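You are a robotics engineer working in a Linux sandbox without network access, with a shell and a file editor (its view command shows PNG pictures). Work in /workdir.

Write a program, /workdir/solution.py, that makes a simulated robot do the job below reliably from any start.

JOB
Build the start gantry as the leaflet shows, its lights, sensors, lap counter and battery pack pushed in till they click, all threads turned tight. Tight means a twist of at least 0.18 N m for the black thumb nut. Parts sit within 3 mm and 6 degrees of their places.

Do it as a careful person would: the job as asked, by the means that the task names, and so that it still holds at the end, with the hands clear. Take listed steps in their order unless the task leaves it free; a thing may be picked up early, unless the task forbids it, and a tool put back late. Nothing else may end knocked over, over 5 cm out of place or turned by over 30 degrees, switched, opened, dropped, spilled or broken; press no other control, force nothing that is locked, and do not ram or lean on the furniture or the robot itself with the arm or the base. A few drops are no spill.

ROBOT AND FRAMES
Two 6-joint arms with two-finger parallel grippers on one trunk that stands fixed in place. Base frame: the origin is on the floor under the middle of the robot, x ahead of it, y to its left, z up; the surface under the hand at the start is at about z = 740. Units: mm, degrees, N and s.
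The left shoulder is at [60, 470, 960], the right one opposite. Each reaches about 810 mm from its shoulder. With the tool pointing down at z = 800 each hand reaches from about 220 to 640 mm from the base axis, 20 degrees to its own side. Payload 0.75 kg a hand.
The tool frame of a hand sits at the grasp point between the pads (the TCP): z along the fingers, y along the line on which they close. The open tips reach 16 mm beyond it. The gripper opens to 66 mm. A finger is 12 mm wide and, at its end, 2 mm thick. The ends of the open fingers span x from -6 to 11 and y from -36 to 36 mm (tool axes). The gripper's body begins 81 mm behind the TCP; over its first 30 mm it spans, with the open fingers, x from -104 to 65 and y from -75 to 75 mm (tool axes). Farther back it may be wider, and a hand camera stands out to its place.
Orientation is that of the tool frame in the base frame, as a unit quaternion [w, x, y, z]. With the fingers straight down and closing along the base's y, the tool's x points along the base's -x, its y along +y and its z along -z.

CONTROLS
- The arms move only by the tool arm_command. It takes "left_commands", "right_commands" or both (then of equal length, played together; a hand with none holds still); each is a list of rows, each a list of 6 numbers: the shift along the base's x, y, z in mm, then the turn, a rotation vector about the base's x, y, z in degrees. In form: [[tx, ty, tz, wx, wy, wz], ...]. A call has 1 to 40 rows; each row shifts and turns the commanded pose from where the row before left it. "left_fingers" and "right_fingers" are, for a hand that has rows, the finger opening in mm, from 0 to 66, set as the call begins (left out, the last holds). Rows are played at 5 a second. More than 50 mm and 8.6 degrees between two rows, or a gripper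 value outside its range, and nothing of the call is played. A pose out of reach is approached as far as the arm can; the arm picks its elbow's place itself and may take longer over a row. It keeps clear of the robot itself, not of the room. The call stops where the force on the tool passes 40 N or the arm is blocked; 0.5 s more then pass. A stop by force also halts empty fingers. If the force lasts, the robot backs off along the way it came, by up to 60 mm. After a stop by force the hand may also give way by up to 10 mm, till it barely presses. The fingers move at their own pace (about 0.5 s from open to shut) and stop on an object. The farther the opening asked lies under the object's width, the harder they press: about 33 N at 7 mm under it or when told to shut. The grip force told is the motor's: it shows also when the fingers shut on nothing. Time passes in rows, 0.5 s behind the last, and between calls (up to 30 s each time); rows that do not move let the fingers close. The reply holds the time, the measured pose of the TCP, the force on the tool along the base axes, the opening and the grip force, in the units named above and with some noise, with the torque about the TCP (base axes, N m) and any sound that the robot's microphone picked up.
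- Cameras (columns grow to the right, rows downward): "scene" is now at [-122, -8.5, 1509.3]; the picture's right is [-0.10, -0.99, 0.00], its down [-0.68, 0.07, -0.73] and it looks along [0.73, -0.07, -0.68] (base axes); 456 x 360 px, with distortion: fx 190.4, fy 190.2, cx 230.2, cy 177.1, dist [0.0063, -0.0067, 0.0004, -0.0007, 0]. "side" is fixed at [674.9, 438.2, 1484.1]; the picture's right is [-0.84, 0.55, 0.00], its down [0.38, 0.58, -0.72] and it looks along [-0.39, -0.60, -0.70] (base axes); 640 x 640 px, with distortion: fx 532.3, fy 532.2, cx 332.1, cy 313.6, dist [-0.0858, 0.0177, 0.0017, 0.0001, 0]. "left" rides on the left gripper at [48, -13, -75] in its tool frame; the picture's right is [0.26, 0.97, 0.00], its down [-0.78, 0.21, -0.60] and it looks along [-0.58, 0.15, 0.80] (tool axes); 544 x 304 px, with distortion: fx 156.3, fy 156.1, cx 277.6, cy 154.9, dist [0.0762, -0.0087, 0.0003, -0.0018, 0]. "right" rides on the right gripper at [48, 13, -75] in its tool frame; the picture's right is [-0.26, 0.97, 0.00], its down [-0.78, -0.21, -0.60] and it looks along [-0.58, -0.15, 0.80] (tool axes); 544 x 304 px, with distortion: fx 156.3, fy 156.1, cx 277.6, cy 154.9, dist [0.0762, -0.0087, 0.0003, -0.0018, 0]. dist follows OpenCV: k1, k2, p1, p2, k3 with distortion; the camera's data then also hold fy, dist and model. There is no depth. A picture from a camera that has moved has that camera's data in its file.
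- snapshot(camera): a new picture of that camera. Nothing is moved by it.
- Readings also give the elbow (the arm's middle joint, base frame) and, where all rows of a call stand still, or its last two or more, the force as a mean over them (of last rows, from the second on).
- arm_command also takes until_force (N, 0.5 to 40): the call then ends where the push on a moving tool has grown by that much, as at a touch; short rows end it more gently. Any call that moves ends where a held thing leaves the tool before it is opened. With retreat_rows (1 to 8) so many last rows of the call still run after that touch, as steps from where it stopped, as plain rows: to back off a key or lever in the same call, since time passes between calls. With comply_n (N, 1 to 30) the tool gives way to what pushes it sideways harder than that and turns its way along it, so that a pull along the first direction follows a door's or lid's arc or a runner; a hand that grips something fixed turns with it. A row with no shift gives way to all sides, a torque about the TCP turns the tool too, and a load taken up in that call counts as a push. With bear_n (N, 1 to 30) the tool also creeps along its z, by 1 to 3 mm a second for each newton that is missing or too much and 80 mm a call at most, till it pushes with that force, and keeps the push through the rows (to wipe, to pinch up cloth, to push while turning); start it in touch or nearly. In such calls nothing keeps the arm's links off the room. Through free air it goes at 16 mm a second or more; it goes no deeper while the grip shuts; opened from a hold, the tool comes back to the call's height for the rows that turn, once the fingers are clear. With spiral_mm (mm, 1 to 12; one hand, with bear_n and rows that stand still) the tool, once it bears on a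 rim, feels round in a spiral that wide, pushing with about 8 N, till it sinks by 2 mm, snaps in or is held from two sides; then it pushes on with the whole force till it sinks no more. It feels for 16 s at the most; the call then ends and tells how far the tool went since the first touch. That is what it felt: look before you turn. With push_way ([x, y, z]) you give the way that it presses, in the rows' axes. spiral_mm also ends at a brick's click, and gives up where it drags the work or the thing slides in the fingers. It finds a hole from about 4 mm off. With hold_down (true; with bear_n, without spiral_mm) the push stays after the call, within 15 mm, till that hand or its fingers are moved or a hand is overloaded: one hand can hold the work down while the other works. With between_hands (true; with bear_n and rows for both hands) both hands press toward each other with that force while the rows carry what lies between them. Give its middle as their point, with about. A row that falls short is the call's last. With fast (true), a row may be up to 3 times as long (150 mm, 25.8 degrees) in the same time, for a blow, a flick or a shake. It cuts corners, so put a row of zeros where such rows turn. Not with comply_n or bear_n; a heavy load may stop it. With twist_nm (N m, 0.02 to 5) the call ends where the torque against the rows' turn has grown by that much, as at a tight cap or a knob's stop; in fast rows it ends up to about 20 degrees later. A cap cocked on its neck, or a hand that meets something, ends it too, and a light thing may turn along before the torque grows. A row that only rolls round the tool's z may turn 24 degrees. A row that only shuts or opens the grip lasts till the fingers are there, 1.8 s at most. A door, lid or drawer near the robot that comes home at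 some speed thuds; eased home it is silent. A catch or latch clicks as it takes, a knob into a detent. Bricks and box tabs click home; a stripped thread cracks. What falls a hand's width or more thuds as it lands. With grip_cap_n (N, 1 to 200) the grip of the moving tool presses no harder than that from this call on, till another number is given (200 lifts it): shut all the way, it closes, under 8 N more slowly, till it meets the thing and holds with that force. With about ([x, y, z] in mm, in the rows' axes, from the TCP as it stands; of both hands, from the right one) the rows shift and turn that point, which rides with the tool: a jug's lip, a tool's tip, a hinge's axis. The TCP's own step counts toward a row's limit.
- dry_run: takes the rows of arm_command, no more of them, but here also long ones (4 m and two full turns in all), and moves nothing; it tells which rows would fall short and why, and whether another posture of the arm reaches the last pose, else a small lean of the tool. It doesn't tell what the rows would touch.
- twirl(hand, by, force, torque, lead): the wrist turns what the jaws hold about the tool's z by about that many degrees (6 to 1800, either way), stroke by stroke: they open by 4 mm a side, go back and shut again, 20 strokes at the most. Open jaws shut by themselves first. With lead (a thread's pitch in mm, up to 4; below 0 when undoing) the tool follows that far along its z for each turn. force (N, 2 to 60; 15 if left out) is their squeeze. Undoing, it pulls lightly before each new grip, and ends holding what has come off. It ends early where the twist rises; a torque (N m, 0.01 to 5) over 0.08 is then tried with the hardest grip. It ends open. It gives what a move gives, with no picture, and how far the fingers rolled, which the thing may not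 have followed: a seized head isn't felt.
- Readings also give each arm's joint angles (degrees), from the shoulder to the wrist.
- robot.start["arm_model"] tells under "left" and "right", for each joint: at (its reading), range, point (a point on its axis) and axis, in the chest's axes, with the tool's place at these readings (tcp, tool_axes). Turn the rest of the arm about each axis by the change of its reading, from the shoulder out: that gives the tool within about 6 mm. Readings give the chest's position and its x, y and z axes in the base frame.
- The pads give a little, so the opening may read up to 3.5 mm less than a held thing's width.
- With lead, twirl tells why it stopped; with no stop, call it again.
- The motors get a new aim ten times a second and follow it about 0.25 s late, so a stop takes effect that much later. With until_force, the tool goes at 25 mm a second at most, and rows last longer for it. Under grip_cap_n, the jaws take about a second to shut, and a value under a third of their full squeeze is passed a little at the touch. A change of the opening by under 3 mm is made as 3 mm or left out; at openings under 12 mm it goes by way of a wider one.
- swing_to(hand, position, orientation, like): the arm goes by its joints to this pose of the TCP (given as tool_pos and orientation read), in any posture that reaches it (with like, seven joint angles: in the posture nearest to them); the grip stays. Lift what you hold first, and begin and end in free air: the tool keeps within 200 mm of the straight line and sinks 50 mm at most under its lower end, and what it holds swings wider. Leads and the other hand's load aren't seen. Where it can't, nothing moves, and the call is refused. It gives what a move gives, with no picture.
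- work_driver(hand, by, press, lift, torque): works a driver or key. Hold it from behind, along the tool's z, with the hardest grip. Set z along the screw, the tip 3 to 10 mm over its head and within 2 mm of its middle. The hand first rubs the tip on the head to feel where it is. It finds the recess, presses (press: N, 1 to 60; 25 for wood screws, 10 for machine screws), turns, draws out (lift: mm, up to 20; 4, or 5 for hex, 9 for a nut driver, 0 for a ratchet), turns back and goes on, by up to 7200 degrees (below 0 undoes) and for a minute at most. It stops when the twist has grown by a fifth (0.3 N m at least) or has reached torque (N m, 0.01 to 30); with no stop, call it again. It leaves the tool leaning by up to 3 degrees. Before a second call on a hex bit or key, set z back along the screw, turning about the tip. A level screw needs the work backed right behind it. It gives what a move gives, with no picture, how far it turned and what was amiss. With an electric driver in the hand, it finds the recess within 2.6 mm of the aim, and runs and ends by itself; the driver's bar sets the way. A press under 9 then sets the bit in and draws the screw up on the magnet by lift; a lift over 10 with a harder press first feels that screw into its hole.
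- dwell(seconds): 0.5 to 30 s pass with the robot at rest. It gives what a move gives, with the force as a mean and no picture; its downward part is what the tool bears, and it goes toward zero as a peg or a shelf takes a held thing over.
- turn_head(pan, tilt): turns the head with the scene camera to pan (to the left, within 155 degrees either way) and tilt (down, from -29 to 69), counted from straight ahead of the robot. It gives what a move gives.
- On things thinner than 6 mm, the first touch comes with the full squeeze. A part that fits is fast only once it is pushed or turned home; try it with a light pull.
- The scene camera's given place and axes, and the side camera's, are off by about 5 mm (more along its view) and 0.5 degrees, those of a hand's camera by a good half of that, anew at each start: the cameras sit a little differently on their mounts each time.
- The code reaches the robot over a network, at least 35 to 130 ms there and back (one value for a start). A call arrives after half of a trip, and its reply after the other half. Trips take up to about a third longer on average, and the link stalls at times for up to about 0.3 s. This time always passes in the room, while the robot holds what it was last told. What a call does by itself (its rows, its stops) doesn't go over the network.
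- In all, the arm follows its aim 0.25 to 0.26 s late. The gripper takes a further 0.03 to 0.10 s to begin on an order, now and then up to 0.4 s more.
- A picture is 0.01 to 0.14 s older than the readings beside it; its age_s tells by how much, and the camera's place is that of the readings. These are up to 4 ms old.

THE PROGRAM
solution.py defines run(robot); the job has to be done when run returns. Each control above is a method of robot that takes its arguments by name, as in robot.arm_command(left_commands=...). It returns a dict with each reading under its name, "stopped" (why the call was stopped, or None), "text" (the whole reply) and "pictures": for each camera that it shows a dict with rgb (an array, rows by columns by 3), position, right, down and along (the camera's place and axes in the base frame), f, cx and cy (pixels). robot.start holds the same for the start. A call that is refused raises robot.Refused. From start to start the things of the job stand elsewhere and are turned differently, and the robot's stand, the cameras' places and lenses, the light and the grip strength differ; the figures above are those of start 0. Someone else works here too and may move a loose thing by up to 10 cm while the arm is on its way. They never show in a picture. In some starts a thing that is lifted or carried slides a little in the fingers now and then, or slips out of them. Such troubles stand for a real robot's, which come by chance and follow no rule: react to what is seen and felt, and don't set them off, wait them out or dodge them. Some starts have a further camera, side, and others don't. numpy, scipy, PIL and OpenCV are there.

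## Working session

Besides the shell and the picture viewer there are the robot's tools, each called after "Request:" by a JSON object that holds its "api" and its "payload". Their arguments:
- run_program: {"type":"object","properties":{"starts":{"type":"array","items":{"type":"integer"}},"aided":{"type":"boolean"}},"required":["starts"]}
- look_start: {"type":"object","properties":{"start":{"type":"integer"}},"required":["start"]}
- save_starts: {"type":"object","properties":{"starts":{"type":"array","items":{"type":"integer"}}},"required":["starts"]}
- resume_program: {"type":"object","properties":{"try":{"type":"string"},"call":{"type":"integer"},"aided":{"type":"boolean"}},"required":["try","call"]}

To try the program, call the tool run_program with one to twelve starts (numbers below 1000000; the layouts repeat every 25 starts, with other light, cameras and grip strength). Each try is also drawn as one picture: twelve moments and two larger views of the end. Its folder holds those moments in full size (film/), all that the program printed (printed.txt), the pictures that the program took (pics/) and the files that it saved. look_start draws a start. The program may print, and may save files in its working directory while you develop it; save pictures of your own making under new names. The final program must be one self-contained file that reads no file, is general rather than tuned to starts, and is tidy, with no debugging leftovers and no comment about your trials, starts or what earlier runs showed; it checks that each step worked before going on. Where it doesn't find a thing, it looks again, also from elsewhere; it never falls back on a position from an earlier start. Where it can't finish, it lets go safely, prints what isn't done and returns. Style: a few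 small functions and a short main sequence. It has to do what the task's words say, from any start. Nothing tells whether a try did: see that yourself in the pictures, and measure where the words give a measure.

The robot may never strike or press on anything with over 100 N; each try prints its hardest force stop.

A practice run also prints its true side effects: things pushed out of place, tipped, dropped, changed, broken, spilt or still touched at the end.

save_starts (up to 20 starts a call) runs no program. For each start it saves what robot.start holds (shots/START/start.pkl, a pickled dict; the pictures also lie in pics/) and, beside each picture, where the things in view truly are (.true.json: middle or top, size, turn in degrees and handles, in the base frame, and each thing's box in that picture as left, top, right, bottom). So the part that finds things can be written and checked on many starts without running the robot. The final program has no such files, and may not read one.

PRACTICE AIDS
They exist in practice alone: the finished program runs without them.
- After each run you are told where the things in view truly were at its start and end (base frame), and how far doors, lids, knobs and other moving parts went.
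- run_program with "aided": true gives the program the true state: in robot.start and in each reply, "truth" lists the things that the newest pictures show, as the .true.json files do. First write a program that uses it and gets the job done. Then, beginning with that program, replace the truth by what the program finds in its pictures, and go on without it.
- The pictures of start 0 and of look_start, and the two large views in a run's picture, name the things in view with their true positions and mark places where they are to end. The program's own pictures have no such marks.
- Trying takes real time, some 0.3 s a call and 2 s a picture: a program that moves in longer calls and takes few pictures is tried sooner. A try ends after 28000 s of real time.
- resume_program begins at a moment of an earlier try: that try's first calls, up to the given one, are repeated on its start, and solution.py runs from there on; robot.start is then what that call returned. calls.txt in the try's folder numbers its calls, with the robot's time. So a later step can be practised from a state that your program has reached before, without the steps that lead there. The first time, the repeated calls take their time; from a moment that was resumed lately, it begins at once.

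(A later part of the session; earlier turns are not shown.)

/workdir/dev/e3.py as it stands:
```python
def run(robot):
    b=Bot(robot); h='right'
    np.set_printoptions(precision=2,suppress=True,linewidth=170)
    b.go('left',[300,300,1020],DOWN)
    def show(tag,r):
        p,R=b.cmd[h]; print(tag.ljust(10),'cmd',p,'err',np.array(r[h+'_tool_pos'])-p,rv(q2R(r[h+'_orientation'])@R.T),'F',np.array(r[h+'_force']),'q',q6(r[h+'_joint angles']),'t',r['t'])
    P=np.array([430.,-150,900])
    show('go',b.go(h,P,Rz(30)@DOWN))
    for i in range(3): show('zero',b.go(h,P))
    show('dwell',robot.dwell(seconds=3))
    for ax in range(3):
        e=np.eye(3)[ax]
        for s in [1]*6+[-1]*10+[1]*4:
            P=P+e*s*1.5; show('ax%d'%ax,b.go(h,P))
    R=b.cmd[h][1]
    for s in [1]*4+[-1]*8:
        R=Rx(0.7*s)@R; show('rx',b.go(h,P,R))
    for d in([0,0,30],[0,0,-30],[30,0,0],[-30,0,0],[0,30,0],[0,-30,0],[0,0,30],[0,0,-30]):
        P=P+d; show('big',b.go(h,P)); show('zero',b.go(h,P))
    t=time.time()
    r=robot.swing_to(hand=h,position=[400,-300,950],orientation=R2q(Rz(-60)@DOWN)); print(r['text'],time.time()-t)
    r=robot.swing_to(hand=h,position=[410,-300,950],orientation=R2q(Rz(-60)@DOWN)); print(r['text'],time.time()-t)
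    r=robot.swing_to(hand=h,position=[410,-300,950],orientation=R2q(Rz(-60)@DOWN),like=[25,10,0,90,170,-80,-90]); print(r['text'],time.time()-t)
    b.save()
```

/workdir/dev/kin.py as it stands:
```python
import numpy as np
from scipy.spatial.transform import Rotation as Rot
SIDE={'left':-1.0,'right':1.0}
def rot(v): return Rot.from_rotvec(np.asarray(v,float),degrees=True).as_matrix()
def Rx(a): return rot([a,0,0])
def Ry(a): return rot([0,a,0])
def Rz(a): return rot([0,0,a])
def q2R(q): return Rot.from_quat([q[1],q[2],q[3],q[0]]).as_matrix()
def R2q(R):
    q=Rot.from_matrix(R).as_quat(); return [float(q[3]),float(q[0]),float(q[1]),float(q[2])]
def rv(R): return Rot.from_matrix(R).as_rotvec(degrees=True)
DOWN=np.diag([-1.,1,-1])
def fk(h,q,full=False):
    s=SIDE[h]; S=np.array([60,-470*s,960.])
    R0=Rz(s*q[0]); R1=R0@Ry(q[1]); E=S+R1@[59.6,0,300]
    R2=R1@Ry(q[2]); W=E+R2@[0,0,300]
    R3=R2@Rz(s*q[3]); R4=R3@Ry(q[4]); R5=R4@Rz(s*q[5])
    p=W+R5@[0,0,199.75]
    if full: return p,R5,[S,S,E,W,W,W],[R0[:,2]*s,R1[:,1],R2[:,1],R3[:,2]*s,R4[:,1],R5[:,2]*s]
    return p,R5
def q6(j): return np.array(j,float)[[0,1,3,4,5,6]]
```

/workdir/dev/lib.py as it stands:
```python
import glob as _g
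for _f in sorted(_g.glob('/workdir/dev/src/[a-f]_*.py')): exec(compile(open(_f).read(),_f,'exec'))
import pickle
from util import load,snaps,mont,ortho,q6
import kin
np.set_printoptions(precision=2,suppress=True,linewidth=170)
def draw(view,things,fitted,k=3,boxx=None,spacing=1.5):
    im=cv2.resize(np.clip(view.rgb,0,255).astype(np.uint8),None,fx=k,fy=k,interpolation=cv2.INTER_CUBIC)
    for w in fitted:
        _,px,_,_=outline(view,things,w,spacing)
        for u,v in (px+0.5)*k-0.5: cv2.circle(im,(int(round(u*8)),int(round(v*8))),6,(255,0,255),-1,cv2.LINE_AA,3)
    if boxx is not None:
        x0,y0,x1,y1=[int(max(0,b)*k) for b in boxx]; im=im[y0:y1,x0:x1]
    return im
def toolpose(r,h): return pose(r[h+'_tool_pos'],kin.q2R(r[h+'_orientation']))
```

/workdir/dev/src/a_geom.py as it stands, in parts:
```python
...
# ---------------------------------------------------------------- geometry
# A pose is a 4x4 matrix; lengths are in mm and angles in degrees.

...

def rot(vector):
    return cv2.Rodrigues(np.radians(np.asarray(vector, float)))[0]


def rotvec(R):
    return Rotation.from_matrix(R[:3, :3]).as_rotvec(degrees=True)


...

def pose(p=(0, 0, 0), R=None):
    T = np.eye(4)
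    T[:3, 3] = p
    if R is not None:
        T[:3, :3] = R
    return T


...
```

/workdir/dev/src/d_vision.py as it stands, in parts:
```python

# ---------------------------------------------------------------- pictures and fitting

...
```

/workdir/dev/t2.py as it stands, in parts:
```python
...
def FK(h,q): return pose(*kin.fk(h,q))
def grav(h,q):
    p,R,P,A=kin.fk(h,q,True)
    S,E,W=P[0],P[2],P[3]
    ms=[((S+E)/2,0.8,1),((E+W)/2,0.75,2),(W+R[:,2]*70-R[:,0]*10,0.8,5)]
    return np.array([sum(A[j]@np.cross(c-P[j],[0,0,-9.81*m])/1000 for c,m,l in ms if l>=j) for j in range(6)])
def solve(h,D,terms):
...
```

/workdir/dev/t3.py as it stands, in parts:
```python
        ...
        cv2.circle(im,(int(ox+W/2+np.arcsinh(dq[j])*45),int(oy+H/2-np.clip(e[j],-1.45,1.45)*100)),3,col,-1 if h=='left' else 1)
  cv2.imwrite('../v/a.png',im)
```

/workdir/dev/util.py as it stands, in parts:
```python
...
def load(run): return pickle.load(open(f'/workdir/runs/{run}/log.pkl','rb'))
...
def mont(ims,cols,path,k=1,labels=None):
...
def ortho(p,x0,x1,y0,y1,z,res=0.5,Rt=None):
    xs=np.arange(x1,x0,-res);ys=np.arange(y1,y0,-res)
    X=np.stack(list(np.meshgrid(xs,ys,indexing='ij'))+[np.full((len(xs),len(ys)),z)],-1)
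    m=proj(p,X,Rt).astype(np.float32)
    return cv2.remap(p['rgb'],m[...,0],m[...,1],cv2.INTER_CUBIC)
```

View /workdir/v/a.png

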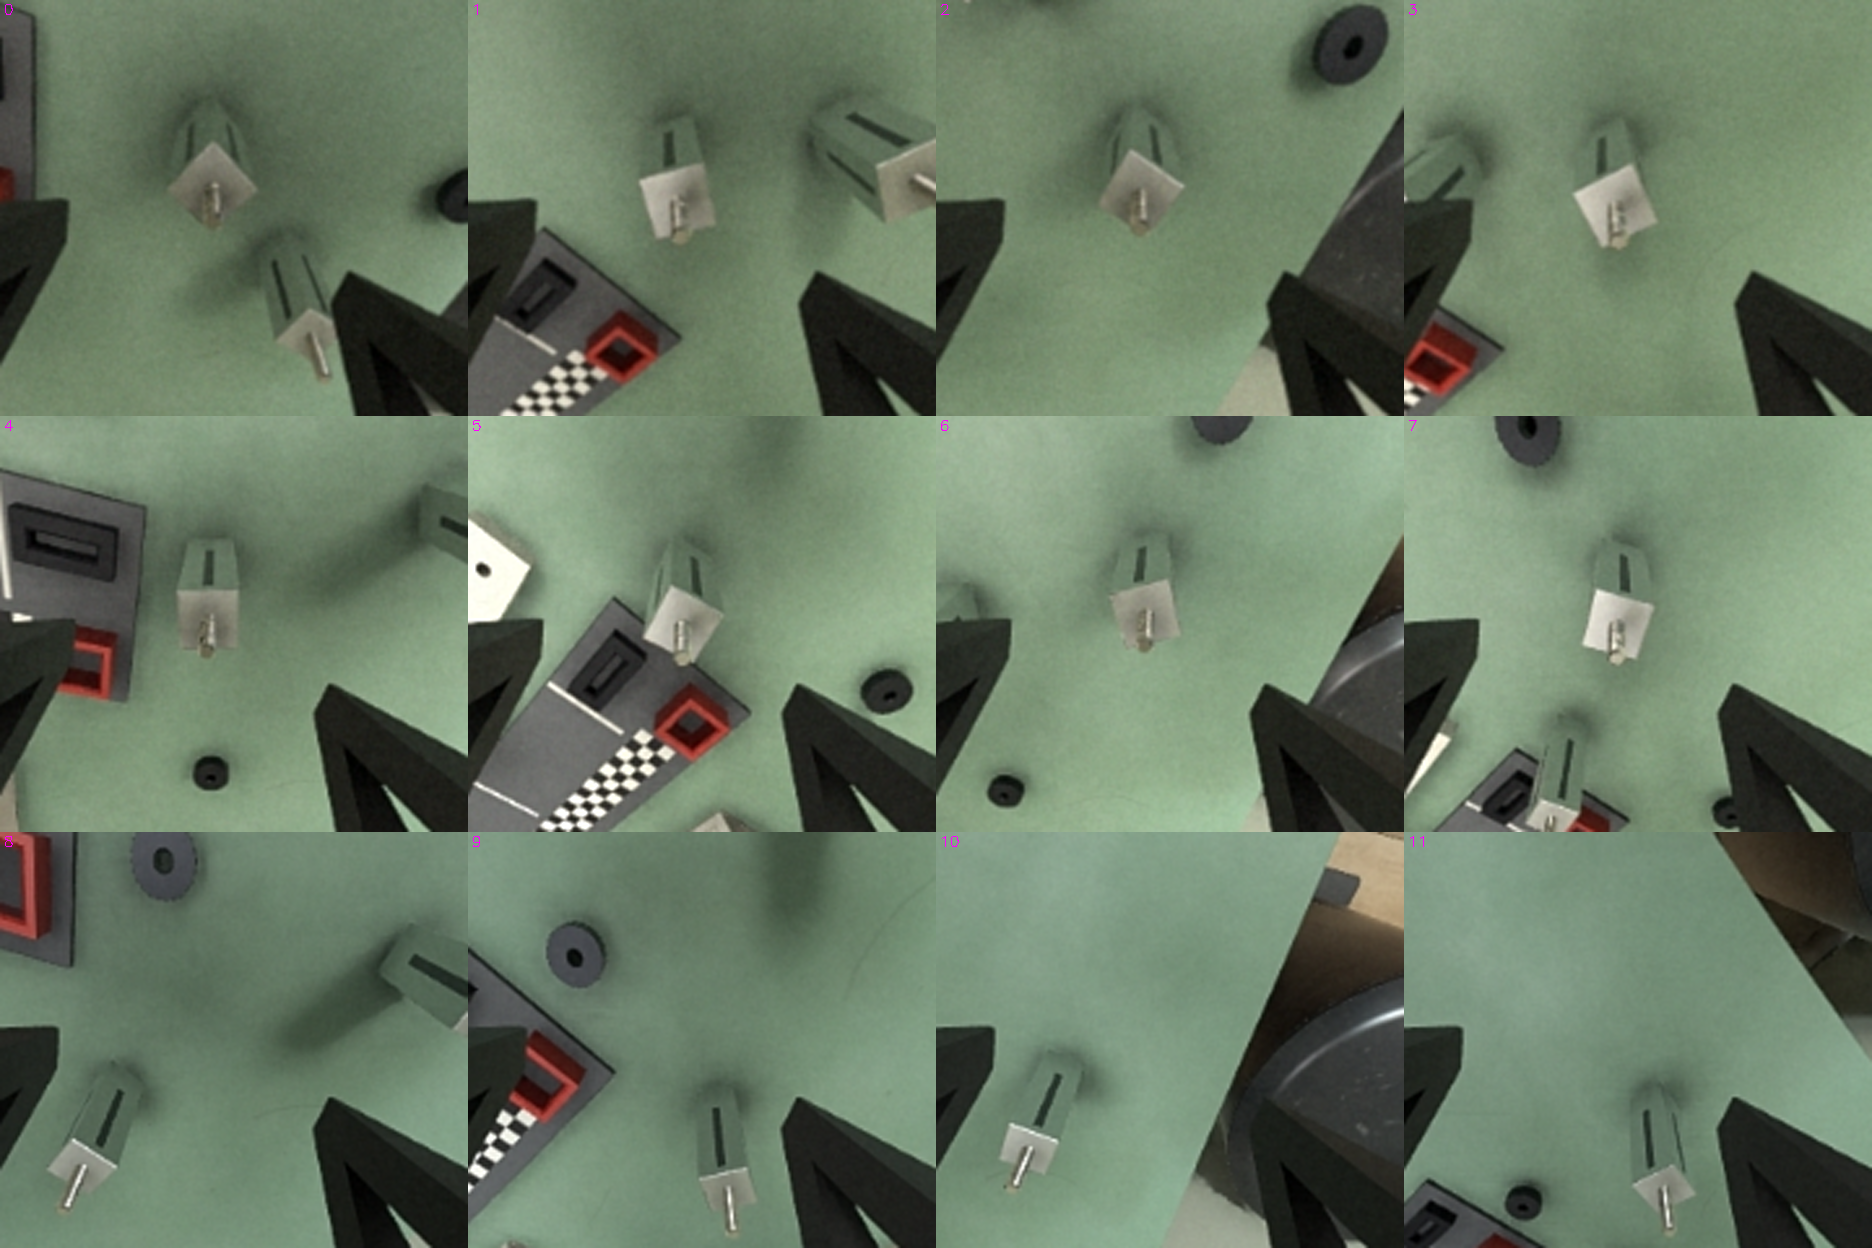

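View /workdir/v/b.png

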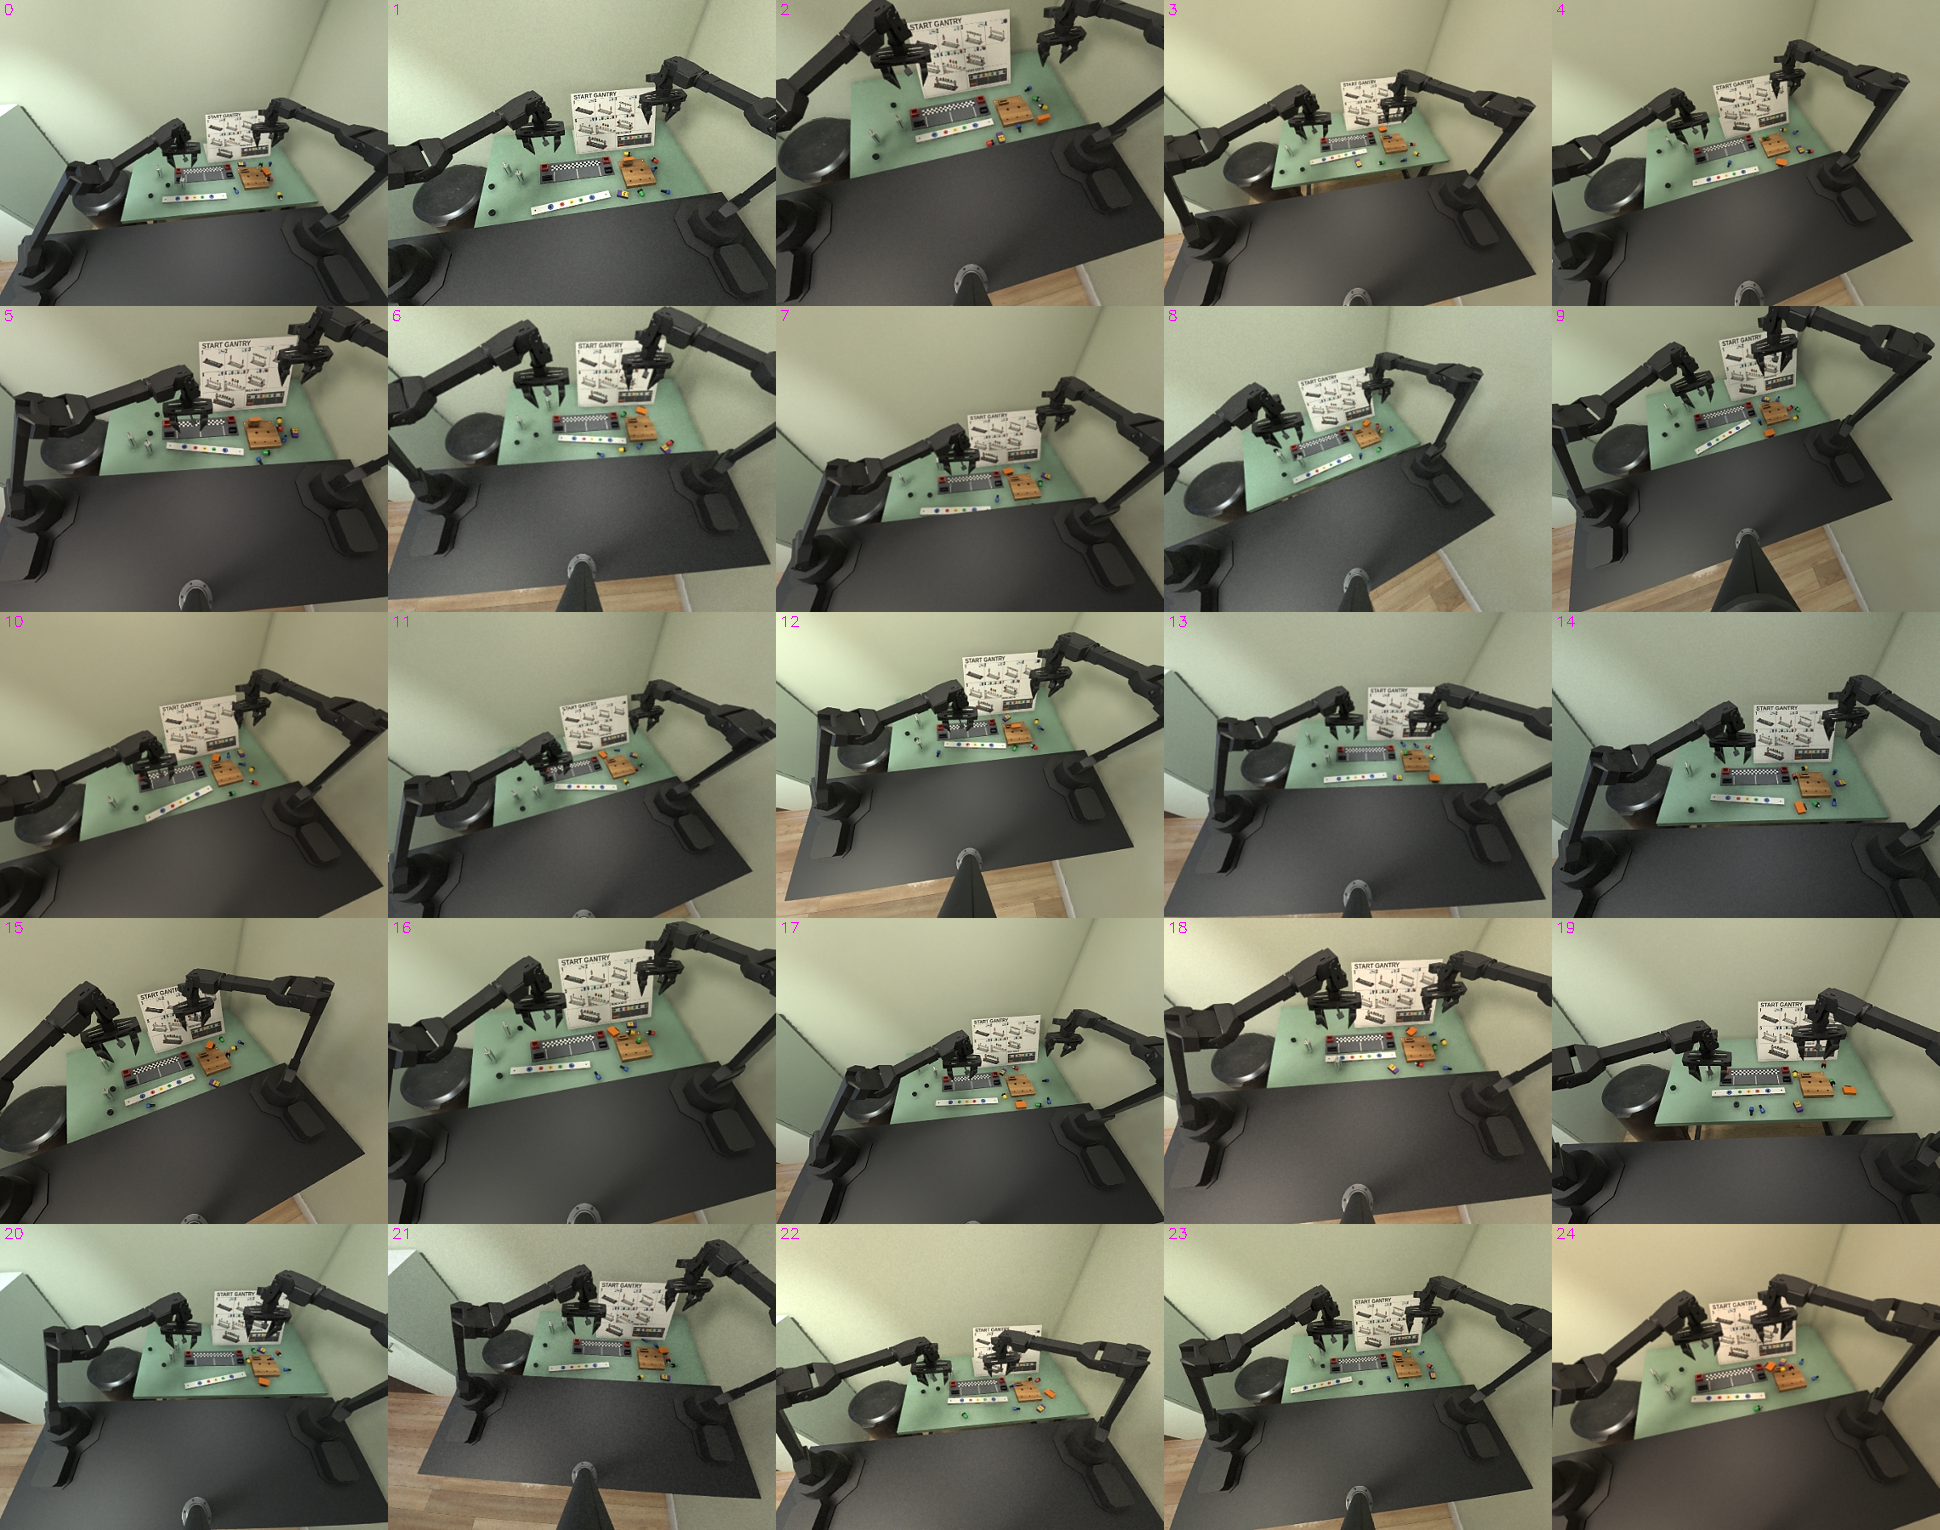

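```bash
cd /workdir/dev; cat > t7.py <<'E'
from lib import *
ims=[]
for s,b in((0,(485,-115)),(3,(535,-65)),(7,(385,-65))):
    d=pickle.load(open(f'../shots/{s}/start.pkl','rb'))
    for cam in('scene','side'):
        if cam not in d['pictures']: continue
        o=ortho(d['pictures'][cam],b[0]-500,b[0]+400,b[1]-750,b[1]+650,740,2.0).copy()
        for x in range(-500,400,100): cv2.line(o,(0,(400-x)//2),(8,(400-x)//2),(255,0,255));cv2.putText(o,str(x),(10,(400-x)//2),0,0.35,(255,0,255))
        for y in range(-700,650,100): cv2.line(o,((650-y)//2,0),((650-y)//2,8),(255,0,255));cv2.putText(o,str(y),((650-y)//2,20),0,0.35,(255,0,255))
        ims.append(o)
        print(s,cam,d['pictures'][cam]['position'])
mont(ims,2,'../v/a.png',1.2)
E
python t7.py
```

```text
0 scene [-122.    -8.5 1509.3]
0 side [ 674.9  438.2 1484.1]
3 scene [-130.9  -13.8 1496.8]
3 side [ 679.4  583.4 1476.4]
7 scene [-125.9  -10.7 1503.2]
7 side [-379.8  909.2 2077.2]
```

View /workdir/v/a.png

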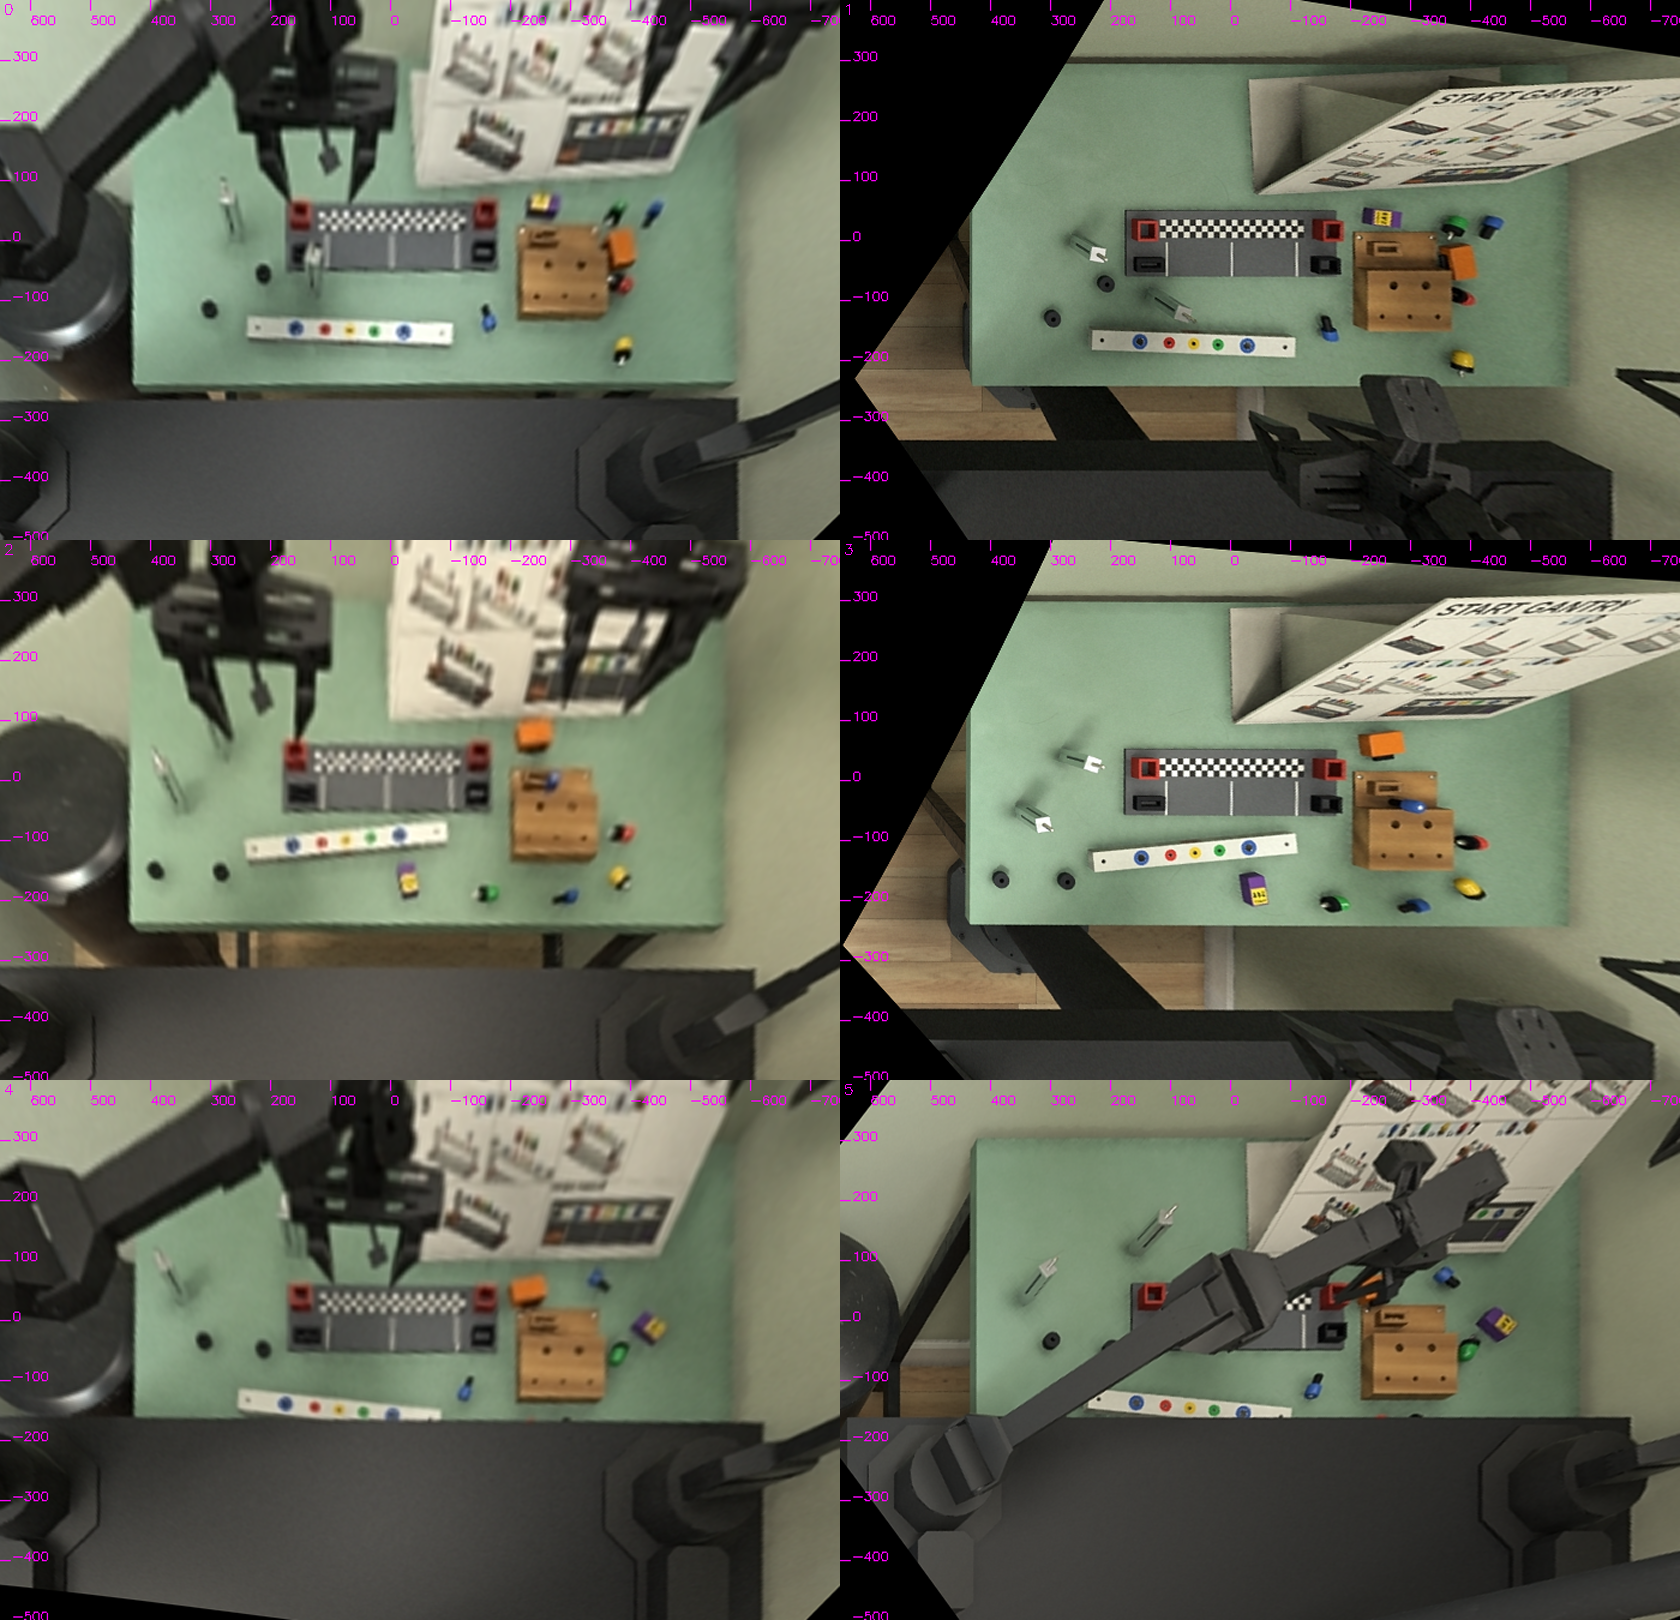

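```bash
cd /workdir/dev; cat > src/e_arm.py <<'E'


# ---------------------------------------------------------------- kinematics
# These functions take and give stacks of joint angles and poses.

SIDES = dict(left=-1.0, right=1.0)
UPPER_ARM, FOREARM, HAND_LENGTH = np.array([59.6, 0, 300]), 300.0, 199.75
LOWEST, HIGHEST = np.array([[-150, -95, 22, -166, 16, -166], [150, 64, 168, 166, 119, 166]])


def shoulder(side):
    return np.array([60, -470 * side, 960])


def chain(side, q):
    """The tool's poses, and a point on and the direction of each joint's axis."""
    frames, axes = [np.eye(3)], []
    for angles, axis in zip(np.atleast_2d(q).T, (side * Z, Y, Y, side * Z, Y, side * Z)):
        frames.append(frames[-1] @ rot(np.outer(angles, axis)))
        axes.append(frames[-1] @ axis)
    elbow = shoulder(side) + frames[2] @ UPPER_ARM
    wrist, root = elbow + FOREARM * frames[3] @ Z, shoulder(side) + 0 * elbow
    tool = pose(wrist + HAND_LENGTH * frames[6] @ Z, frames[6])
    return tool, np.stack([root, root, elbow, wrist, wrist, wrist], 1), np.stack(axes, 1)


def unchain(side, T):
    """Joint angles for the tool's poses; NaN where they are out of reach."""
    x, y, z = (T[:, :3, 3] - HAND_LENGTH * T[:, :3, 2] - shoulder(side)).T
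    upper, crook = np.linalg.norm(UPPER_ARM), np.arctan2(UPPER_ARM[0], UPPER_ARM[2])
    cosine = (x * x + y * y + z * z - upper ** 2 - FOREARM ** 2) / (2 * upper * FOREARM)
    bend = np.arccos(np.clip(cosine, -1, 1))
    lift = np.arctan2(np.hypot(x, y), z) - np.arctan2(FOREARM * np.sin(bend), upper + FOREARM * np.cos(bend))
    waist = np.arctan2(y, x)
    M = (rot(np.outer(np.degrees(waist), Z)) @ rot(np.outer(np.degrees(lift + bend), Y))).transpose(0, 2, 1) @ T[:, :3, :3]
    q = np.column_stack([side * waist, lift - crook, bend + crook, side * np.arctan2(M[:, 1, 2], M[:, 0, 2]),
                         np.arccos(np.clip(M[:, 2, 2], -1, 1)), side * np.arctan2(M[:, 2, 1], -M[:, 2, 0])])
    return np.where(cosine[:, None] < 1, np.degrees(q), np.nan)


def jacobian(side, q, point):
    """The shift of a point that rides with the tool, and the tool's turn, for a degree of each joint."""
    _, origins, axes = chain(side, q)
    return np.vstack([np.radians(np.cross(axes[0], point - origins[0])).T, axes[0].T])


def gravity(side, q):
    """The moment of the arm's own weight on each joint, in N m."""
    tool, origins, axes = chain(side, q)
    links = [((origins[:, 0] + origins[:, 2]) / 2, 2), ((origins[:, 2] + origins[:, 3]) / 2, 3),
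             (tool[:, :3] @ [-10, 0, -130, 1], 6)]
    return sum((axes * np.cross(middle[:, None] - origins, -0.0078 * Z)).sum(2) * (np.arange(6) < borne_by)
               for middle, borne_by in links)


# ---------------------------------------------------------------- the arms

MOUNTS = dict(left=pose([48.2, -12.7, -74.6], rot([-31.13, -23.98, 72.42])),
              right=pose([48.2, 12.7, -74.6], rot([-25.67, -33.36, 100.78])))
PLAY = np.array([0.14, 0.82, 0.5, 0.12, 0.26, 0.12])  # how far a command leads before the joint's friction yields
DROOP = np.array([0, 0.15, 0.16, 0.4, 0.5, 0])        # degrees that a joint sinks under its command for each N m


class Flaws:
    """How an arm differs from its readings: joint zeros, sag, the place of its foot and its camera's seat."""

    SPREAD = np.r_[0.7, 0.7, 0.7, 3, 3, 3, 0.01, 0.1, 0.15, 0.7, 0.7, 0.7, 7, 7, 4, 2, 2, 4, 0.3, 0.3, 0.3]

    def __init__(self, name, values=np.zeros(21)):
        self.side, self.values = SIDES[name], values
        self.zeros, self.sag, self.foot = values[:6], values[6:12], values[12:15]
        self.mount = MOUNTS[name] @ pose(values[15:18], rot(values[18:]))

    def tools(self, q):
        return pose(self.foot) @ chain(self.side, q + self.zeros + self.sag * gravity(self.side, q))[0]

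    def joints(self, tools):
        q = unchain(self.side, pose(-self.foot) @ tools.reshape(-1, 4, 4)) - self.zeros
        return q - self.sag * gravity(self.side, np.nan_to_num(q))


class Arm:
    def __init__(self, robot, name):
        self.robot, self.name, self.side = robot, name, SIDES[name]
        self.flaws, self.sightings = Flaws(name), []
        self.read(robot.start)
        self.aim, self.lead = None, np.tile([[-1.0], [1.0]], 6) * PLAY

    def read(self, reply):
        """Take in a reply; the tool's pose refines the coarsely rounded joint angles."""
        q = np.delete(np.array(reply[self.name + '_joint angles'], float), 2)
        turn = Rotation.from_quat(np.roll(reply[self.name + '_orientation'], -1)).as_matrix()
        told, weights = pose(reply[self.name + '_tool_pos'], turn), np.repeat([0.4, 0.7], 3)
        J = jacobian(self.side, q, told[:3, 3]) * weights[:, None]
        self.q = q + np.linalg.solve(J.T @ J + np.eye(6), J.T @ (weights * difference(told, chain(self.side, q)[0][0])))
        self.width, self.force = reply[self.name + '_grip_width'], np.array(reply[self.name + '_force'])
        self.stopped = reply.get('stopped')
        return reply

    @property
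    def tool(self):
        return self.flaws.tools(self.q[None])[0]

    def command(self, rows, fingers=None, **options):
        if fingers is not None:
            options[self.name + '_fingers'] = float(fingers)
        return self.read(self.robot.arm_command(**{self.name + '_commands': np.asarray(rows).tolist()}, **options))

    def eased(self, q):
        """The commands under which the joints hang at q without straining against their friction."""
        return q - DROOP * gravity(self.side, q) + self.lead.mean(0)

    def anchor(self):
        """Make the commanded pose known again, as is needed at the start and after a touch."""
        self.aim = chain(self.side, self.eased(self.q))[0][0]
        turn = np.roll(Rotation.from_matrix(self.aim[:3, :3]).as_quat(), 1)
        self.read(self.robot.swing_to(hand=self.name, position=self.aim[:3, 3].tolist(), orientation=turn.tolist()))

    def play(self, commands, **options):
        """Send joint commands as rows."""
        for batch in np.array_split(commands, (len(commands) + 39) // 40):
            aims = [self.aim, *chain(self.side, batch)[0]]
            self.command([difference(b, a) for a, b in zip(aims, aims[1:])], **options)
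            self.aim = None if self.stopped else aims[-1]
            if self.stopped:
                return False
        return True

    def follow(self, path, rest=1, **options):
        """Move through joint angles, each joint's command leading by its play. False if the arm was stopped."""
        if self.aim is None:
            self.anchor()
        path = np.vstack([path] + [path[-1]] * rest)
        steps = np.diff(np.vstack([self.q, path]), axis=0)
        way = np.where(np.abs(steps) > 0.02, np.sign(steps), 0)
        way[len(path) - rest:] = way[len(path) - rest - 1]
        return self.play(self.eased(path) + way * (self.lead[1] - self.lead[0]) / 2, **options)

    def between(self, start, goal, pace=1.0):
        """Joint angles from start to goal in steps that fit into rows, slowing down at the end."""
        tools = chain(self.side, np.linspace(start, goal, 21))[0]
        steps = difference(tools[1:], tools[:-1]).reshape(-1, 2, 3)
        count = int(20 * (np.linalg.norm(steps, axis=2) / [32, 6]).max() / pace) + 1
        shares = np.r_[np.arange(1, count), count - 0.3, count] / count
        return start + np.outer(shares, goal - start)
E
python - <<'E'
import re
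s=open('/workdir/dev/src/a_geom.py').read()
s=s.replace('''def rot(vector):
    return cv2.Rodrigues(np.radians(np.asarray(vector, float)))[0]


def rotvec(R):
    return Rotation.from_matrix(R[:3, :3]).as_rotvec(degrees=True)
''','''def rot(vector):
    return Rotation.from_rotvec(np.array(vector, float), degrees=True).as_matrix()


def rotvec(R):
    return Rotation.from_matrix(np.array(R[..., :3, :3])).as_rotvec(degrees=True)
''')
s=s[:s.index('def pose(')]+'''def pose(p=(0, 0, 0), R=np.eye(3)):
    T = np.zeros(np.broadcast_shapes(np.shape(p)[:-1], np.shape(R)[:-2]) + (4, 4))
    T[..., :3, :3], T[..., :3, 3], T[..., 3, 3] = R, p, 1
    return T


def inv(T):
    return np.linalg.inv(T)


def apply(T, points):
    return np.asarray(points) @ T[..., :3, :3].swapaxes(-1, -2) + (T[:, None, :3, 3] if T.ndim > 2 else T[:3, 3])


def shifted(T, shift):
    return pose(T[..., :3, 3] + shift, T[..., :3, :3])


def nudged(T, step):
    """T shifted by step[:3] and turned by step[3:] about its own origin, in the outer axes."""
    return pose(T[..., :3, 3] + step[..., :3], rot(step[..., 3:]) @ T[..., :3, :3])


def difference(A, B):
    """The step that nudges B onto A."""
    return np.concatenate([A[..., :3, 3] - B[..., :3, 3], rotvec(A[..., :3, :3] @ B[..., :3, :3].swapaxes(-1, -2))], -1)
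'''
s=s.replace("# A pose is a 4x4 matrix;","# A pose is a 4x4 matrix, or a stack of them;")
open('/workdir/dev/src/a_geom.py','w').write(s)
E
cat > t8.py <<'E'
from lib import *
import t2,time
rng=np.random.default_rng(0)
q=rng.uniform(LOWEST,HIGHEST,(2000,6));q[:,1]=rng.uniform(0,60,2000);q[:,2]=rng.uniform(22,110,2000)
for h,s in SIDES.items():
    t=time.time();T=chain(s,q)[0];q2=unchain(s,T);print(np.nanmax(np.abs(q2-q)),np.abs(T[5]-t2.FK(h,q[5])).max(),time.time()-t,gravity(s,q[5]),t2.grav(h,q[5]))
    F=Flaws(h,rng.normal(size=21)*Flaws.SPREAD);print(np.nanpercentile(np.abs(F.joints(F.tools(q))-q),[50,95]))
E
python t8.py
```

```text
5.577760475716786e-13 0.0 0.010302066802978516 [[ 0.    8.78  3.67 -0.49 -0.02  0.04]] [ 0.    8.64  3.62 -0.5  -0.02  0.04]
[0.   0.01]
5.577760475716786e-13 0.0 0.00843501091003418 [[ 0.    8.78  3.67 -0.49 -0.02  0.04]] [ 0.    8.64  3.62 -0.5  -0.02  0.04]
[0. 0.]
```

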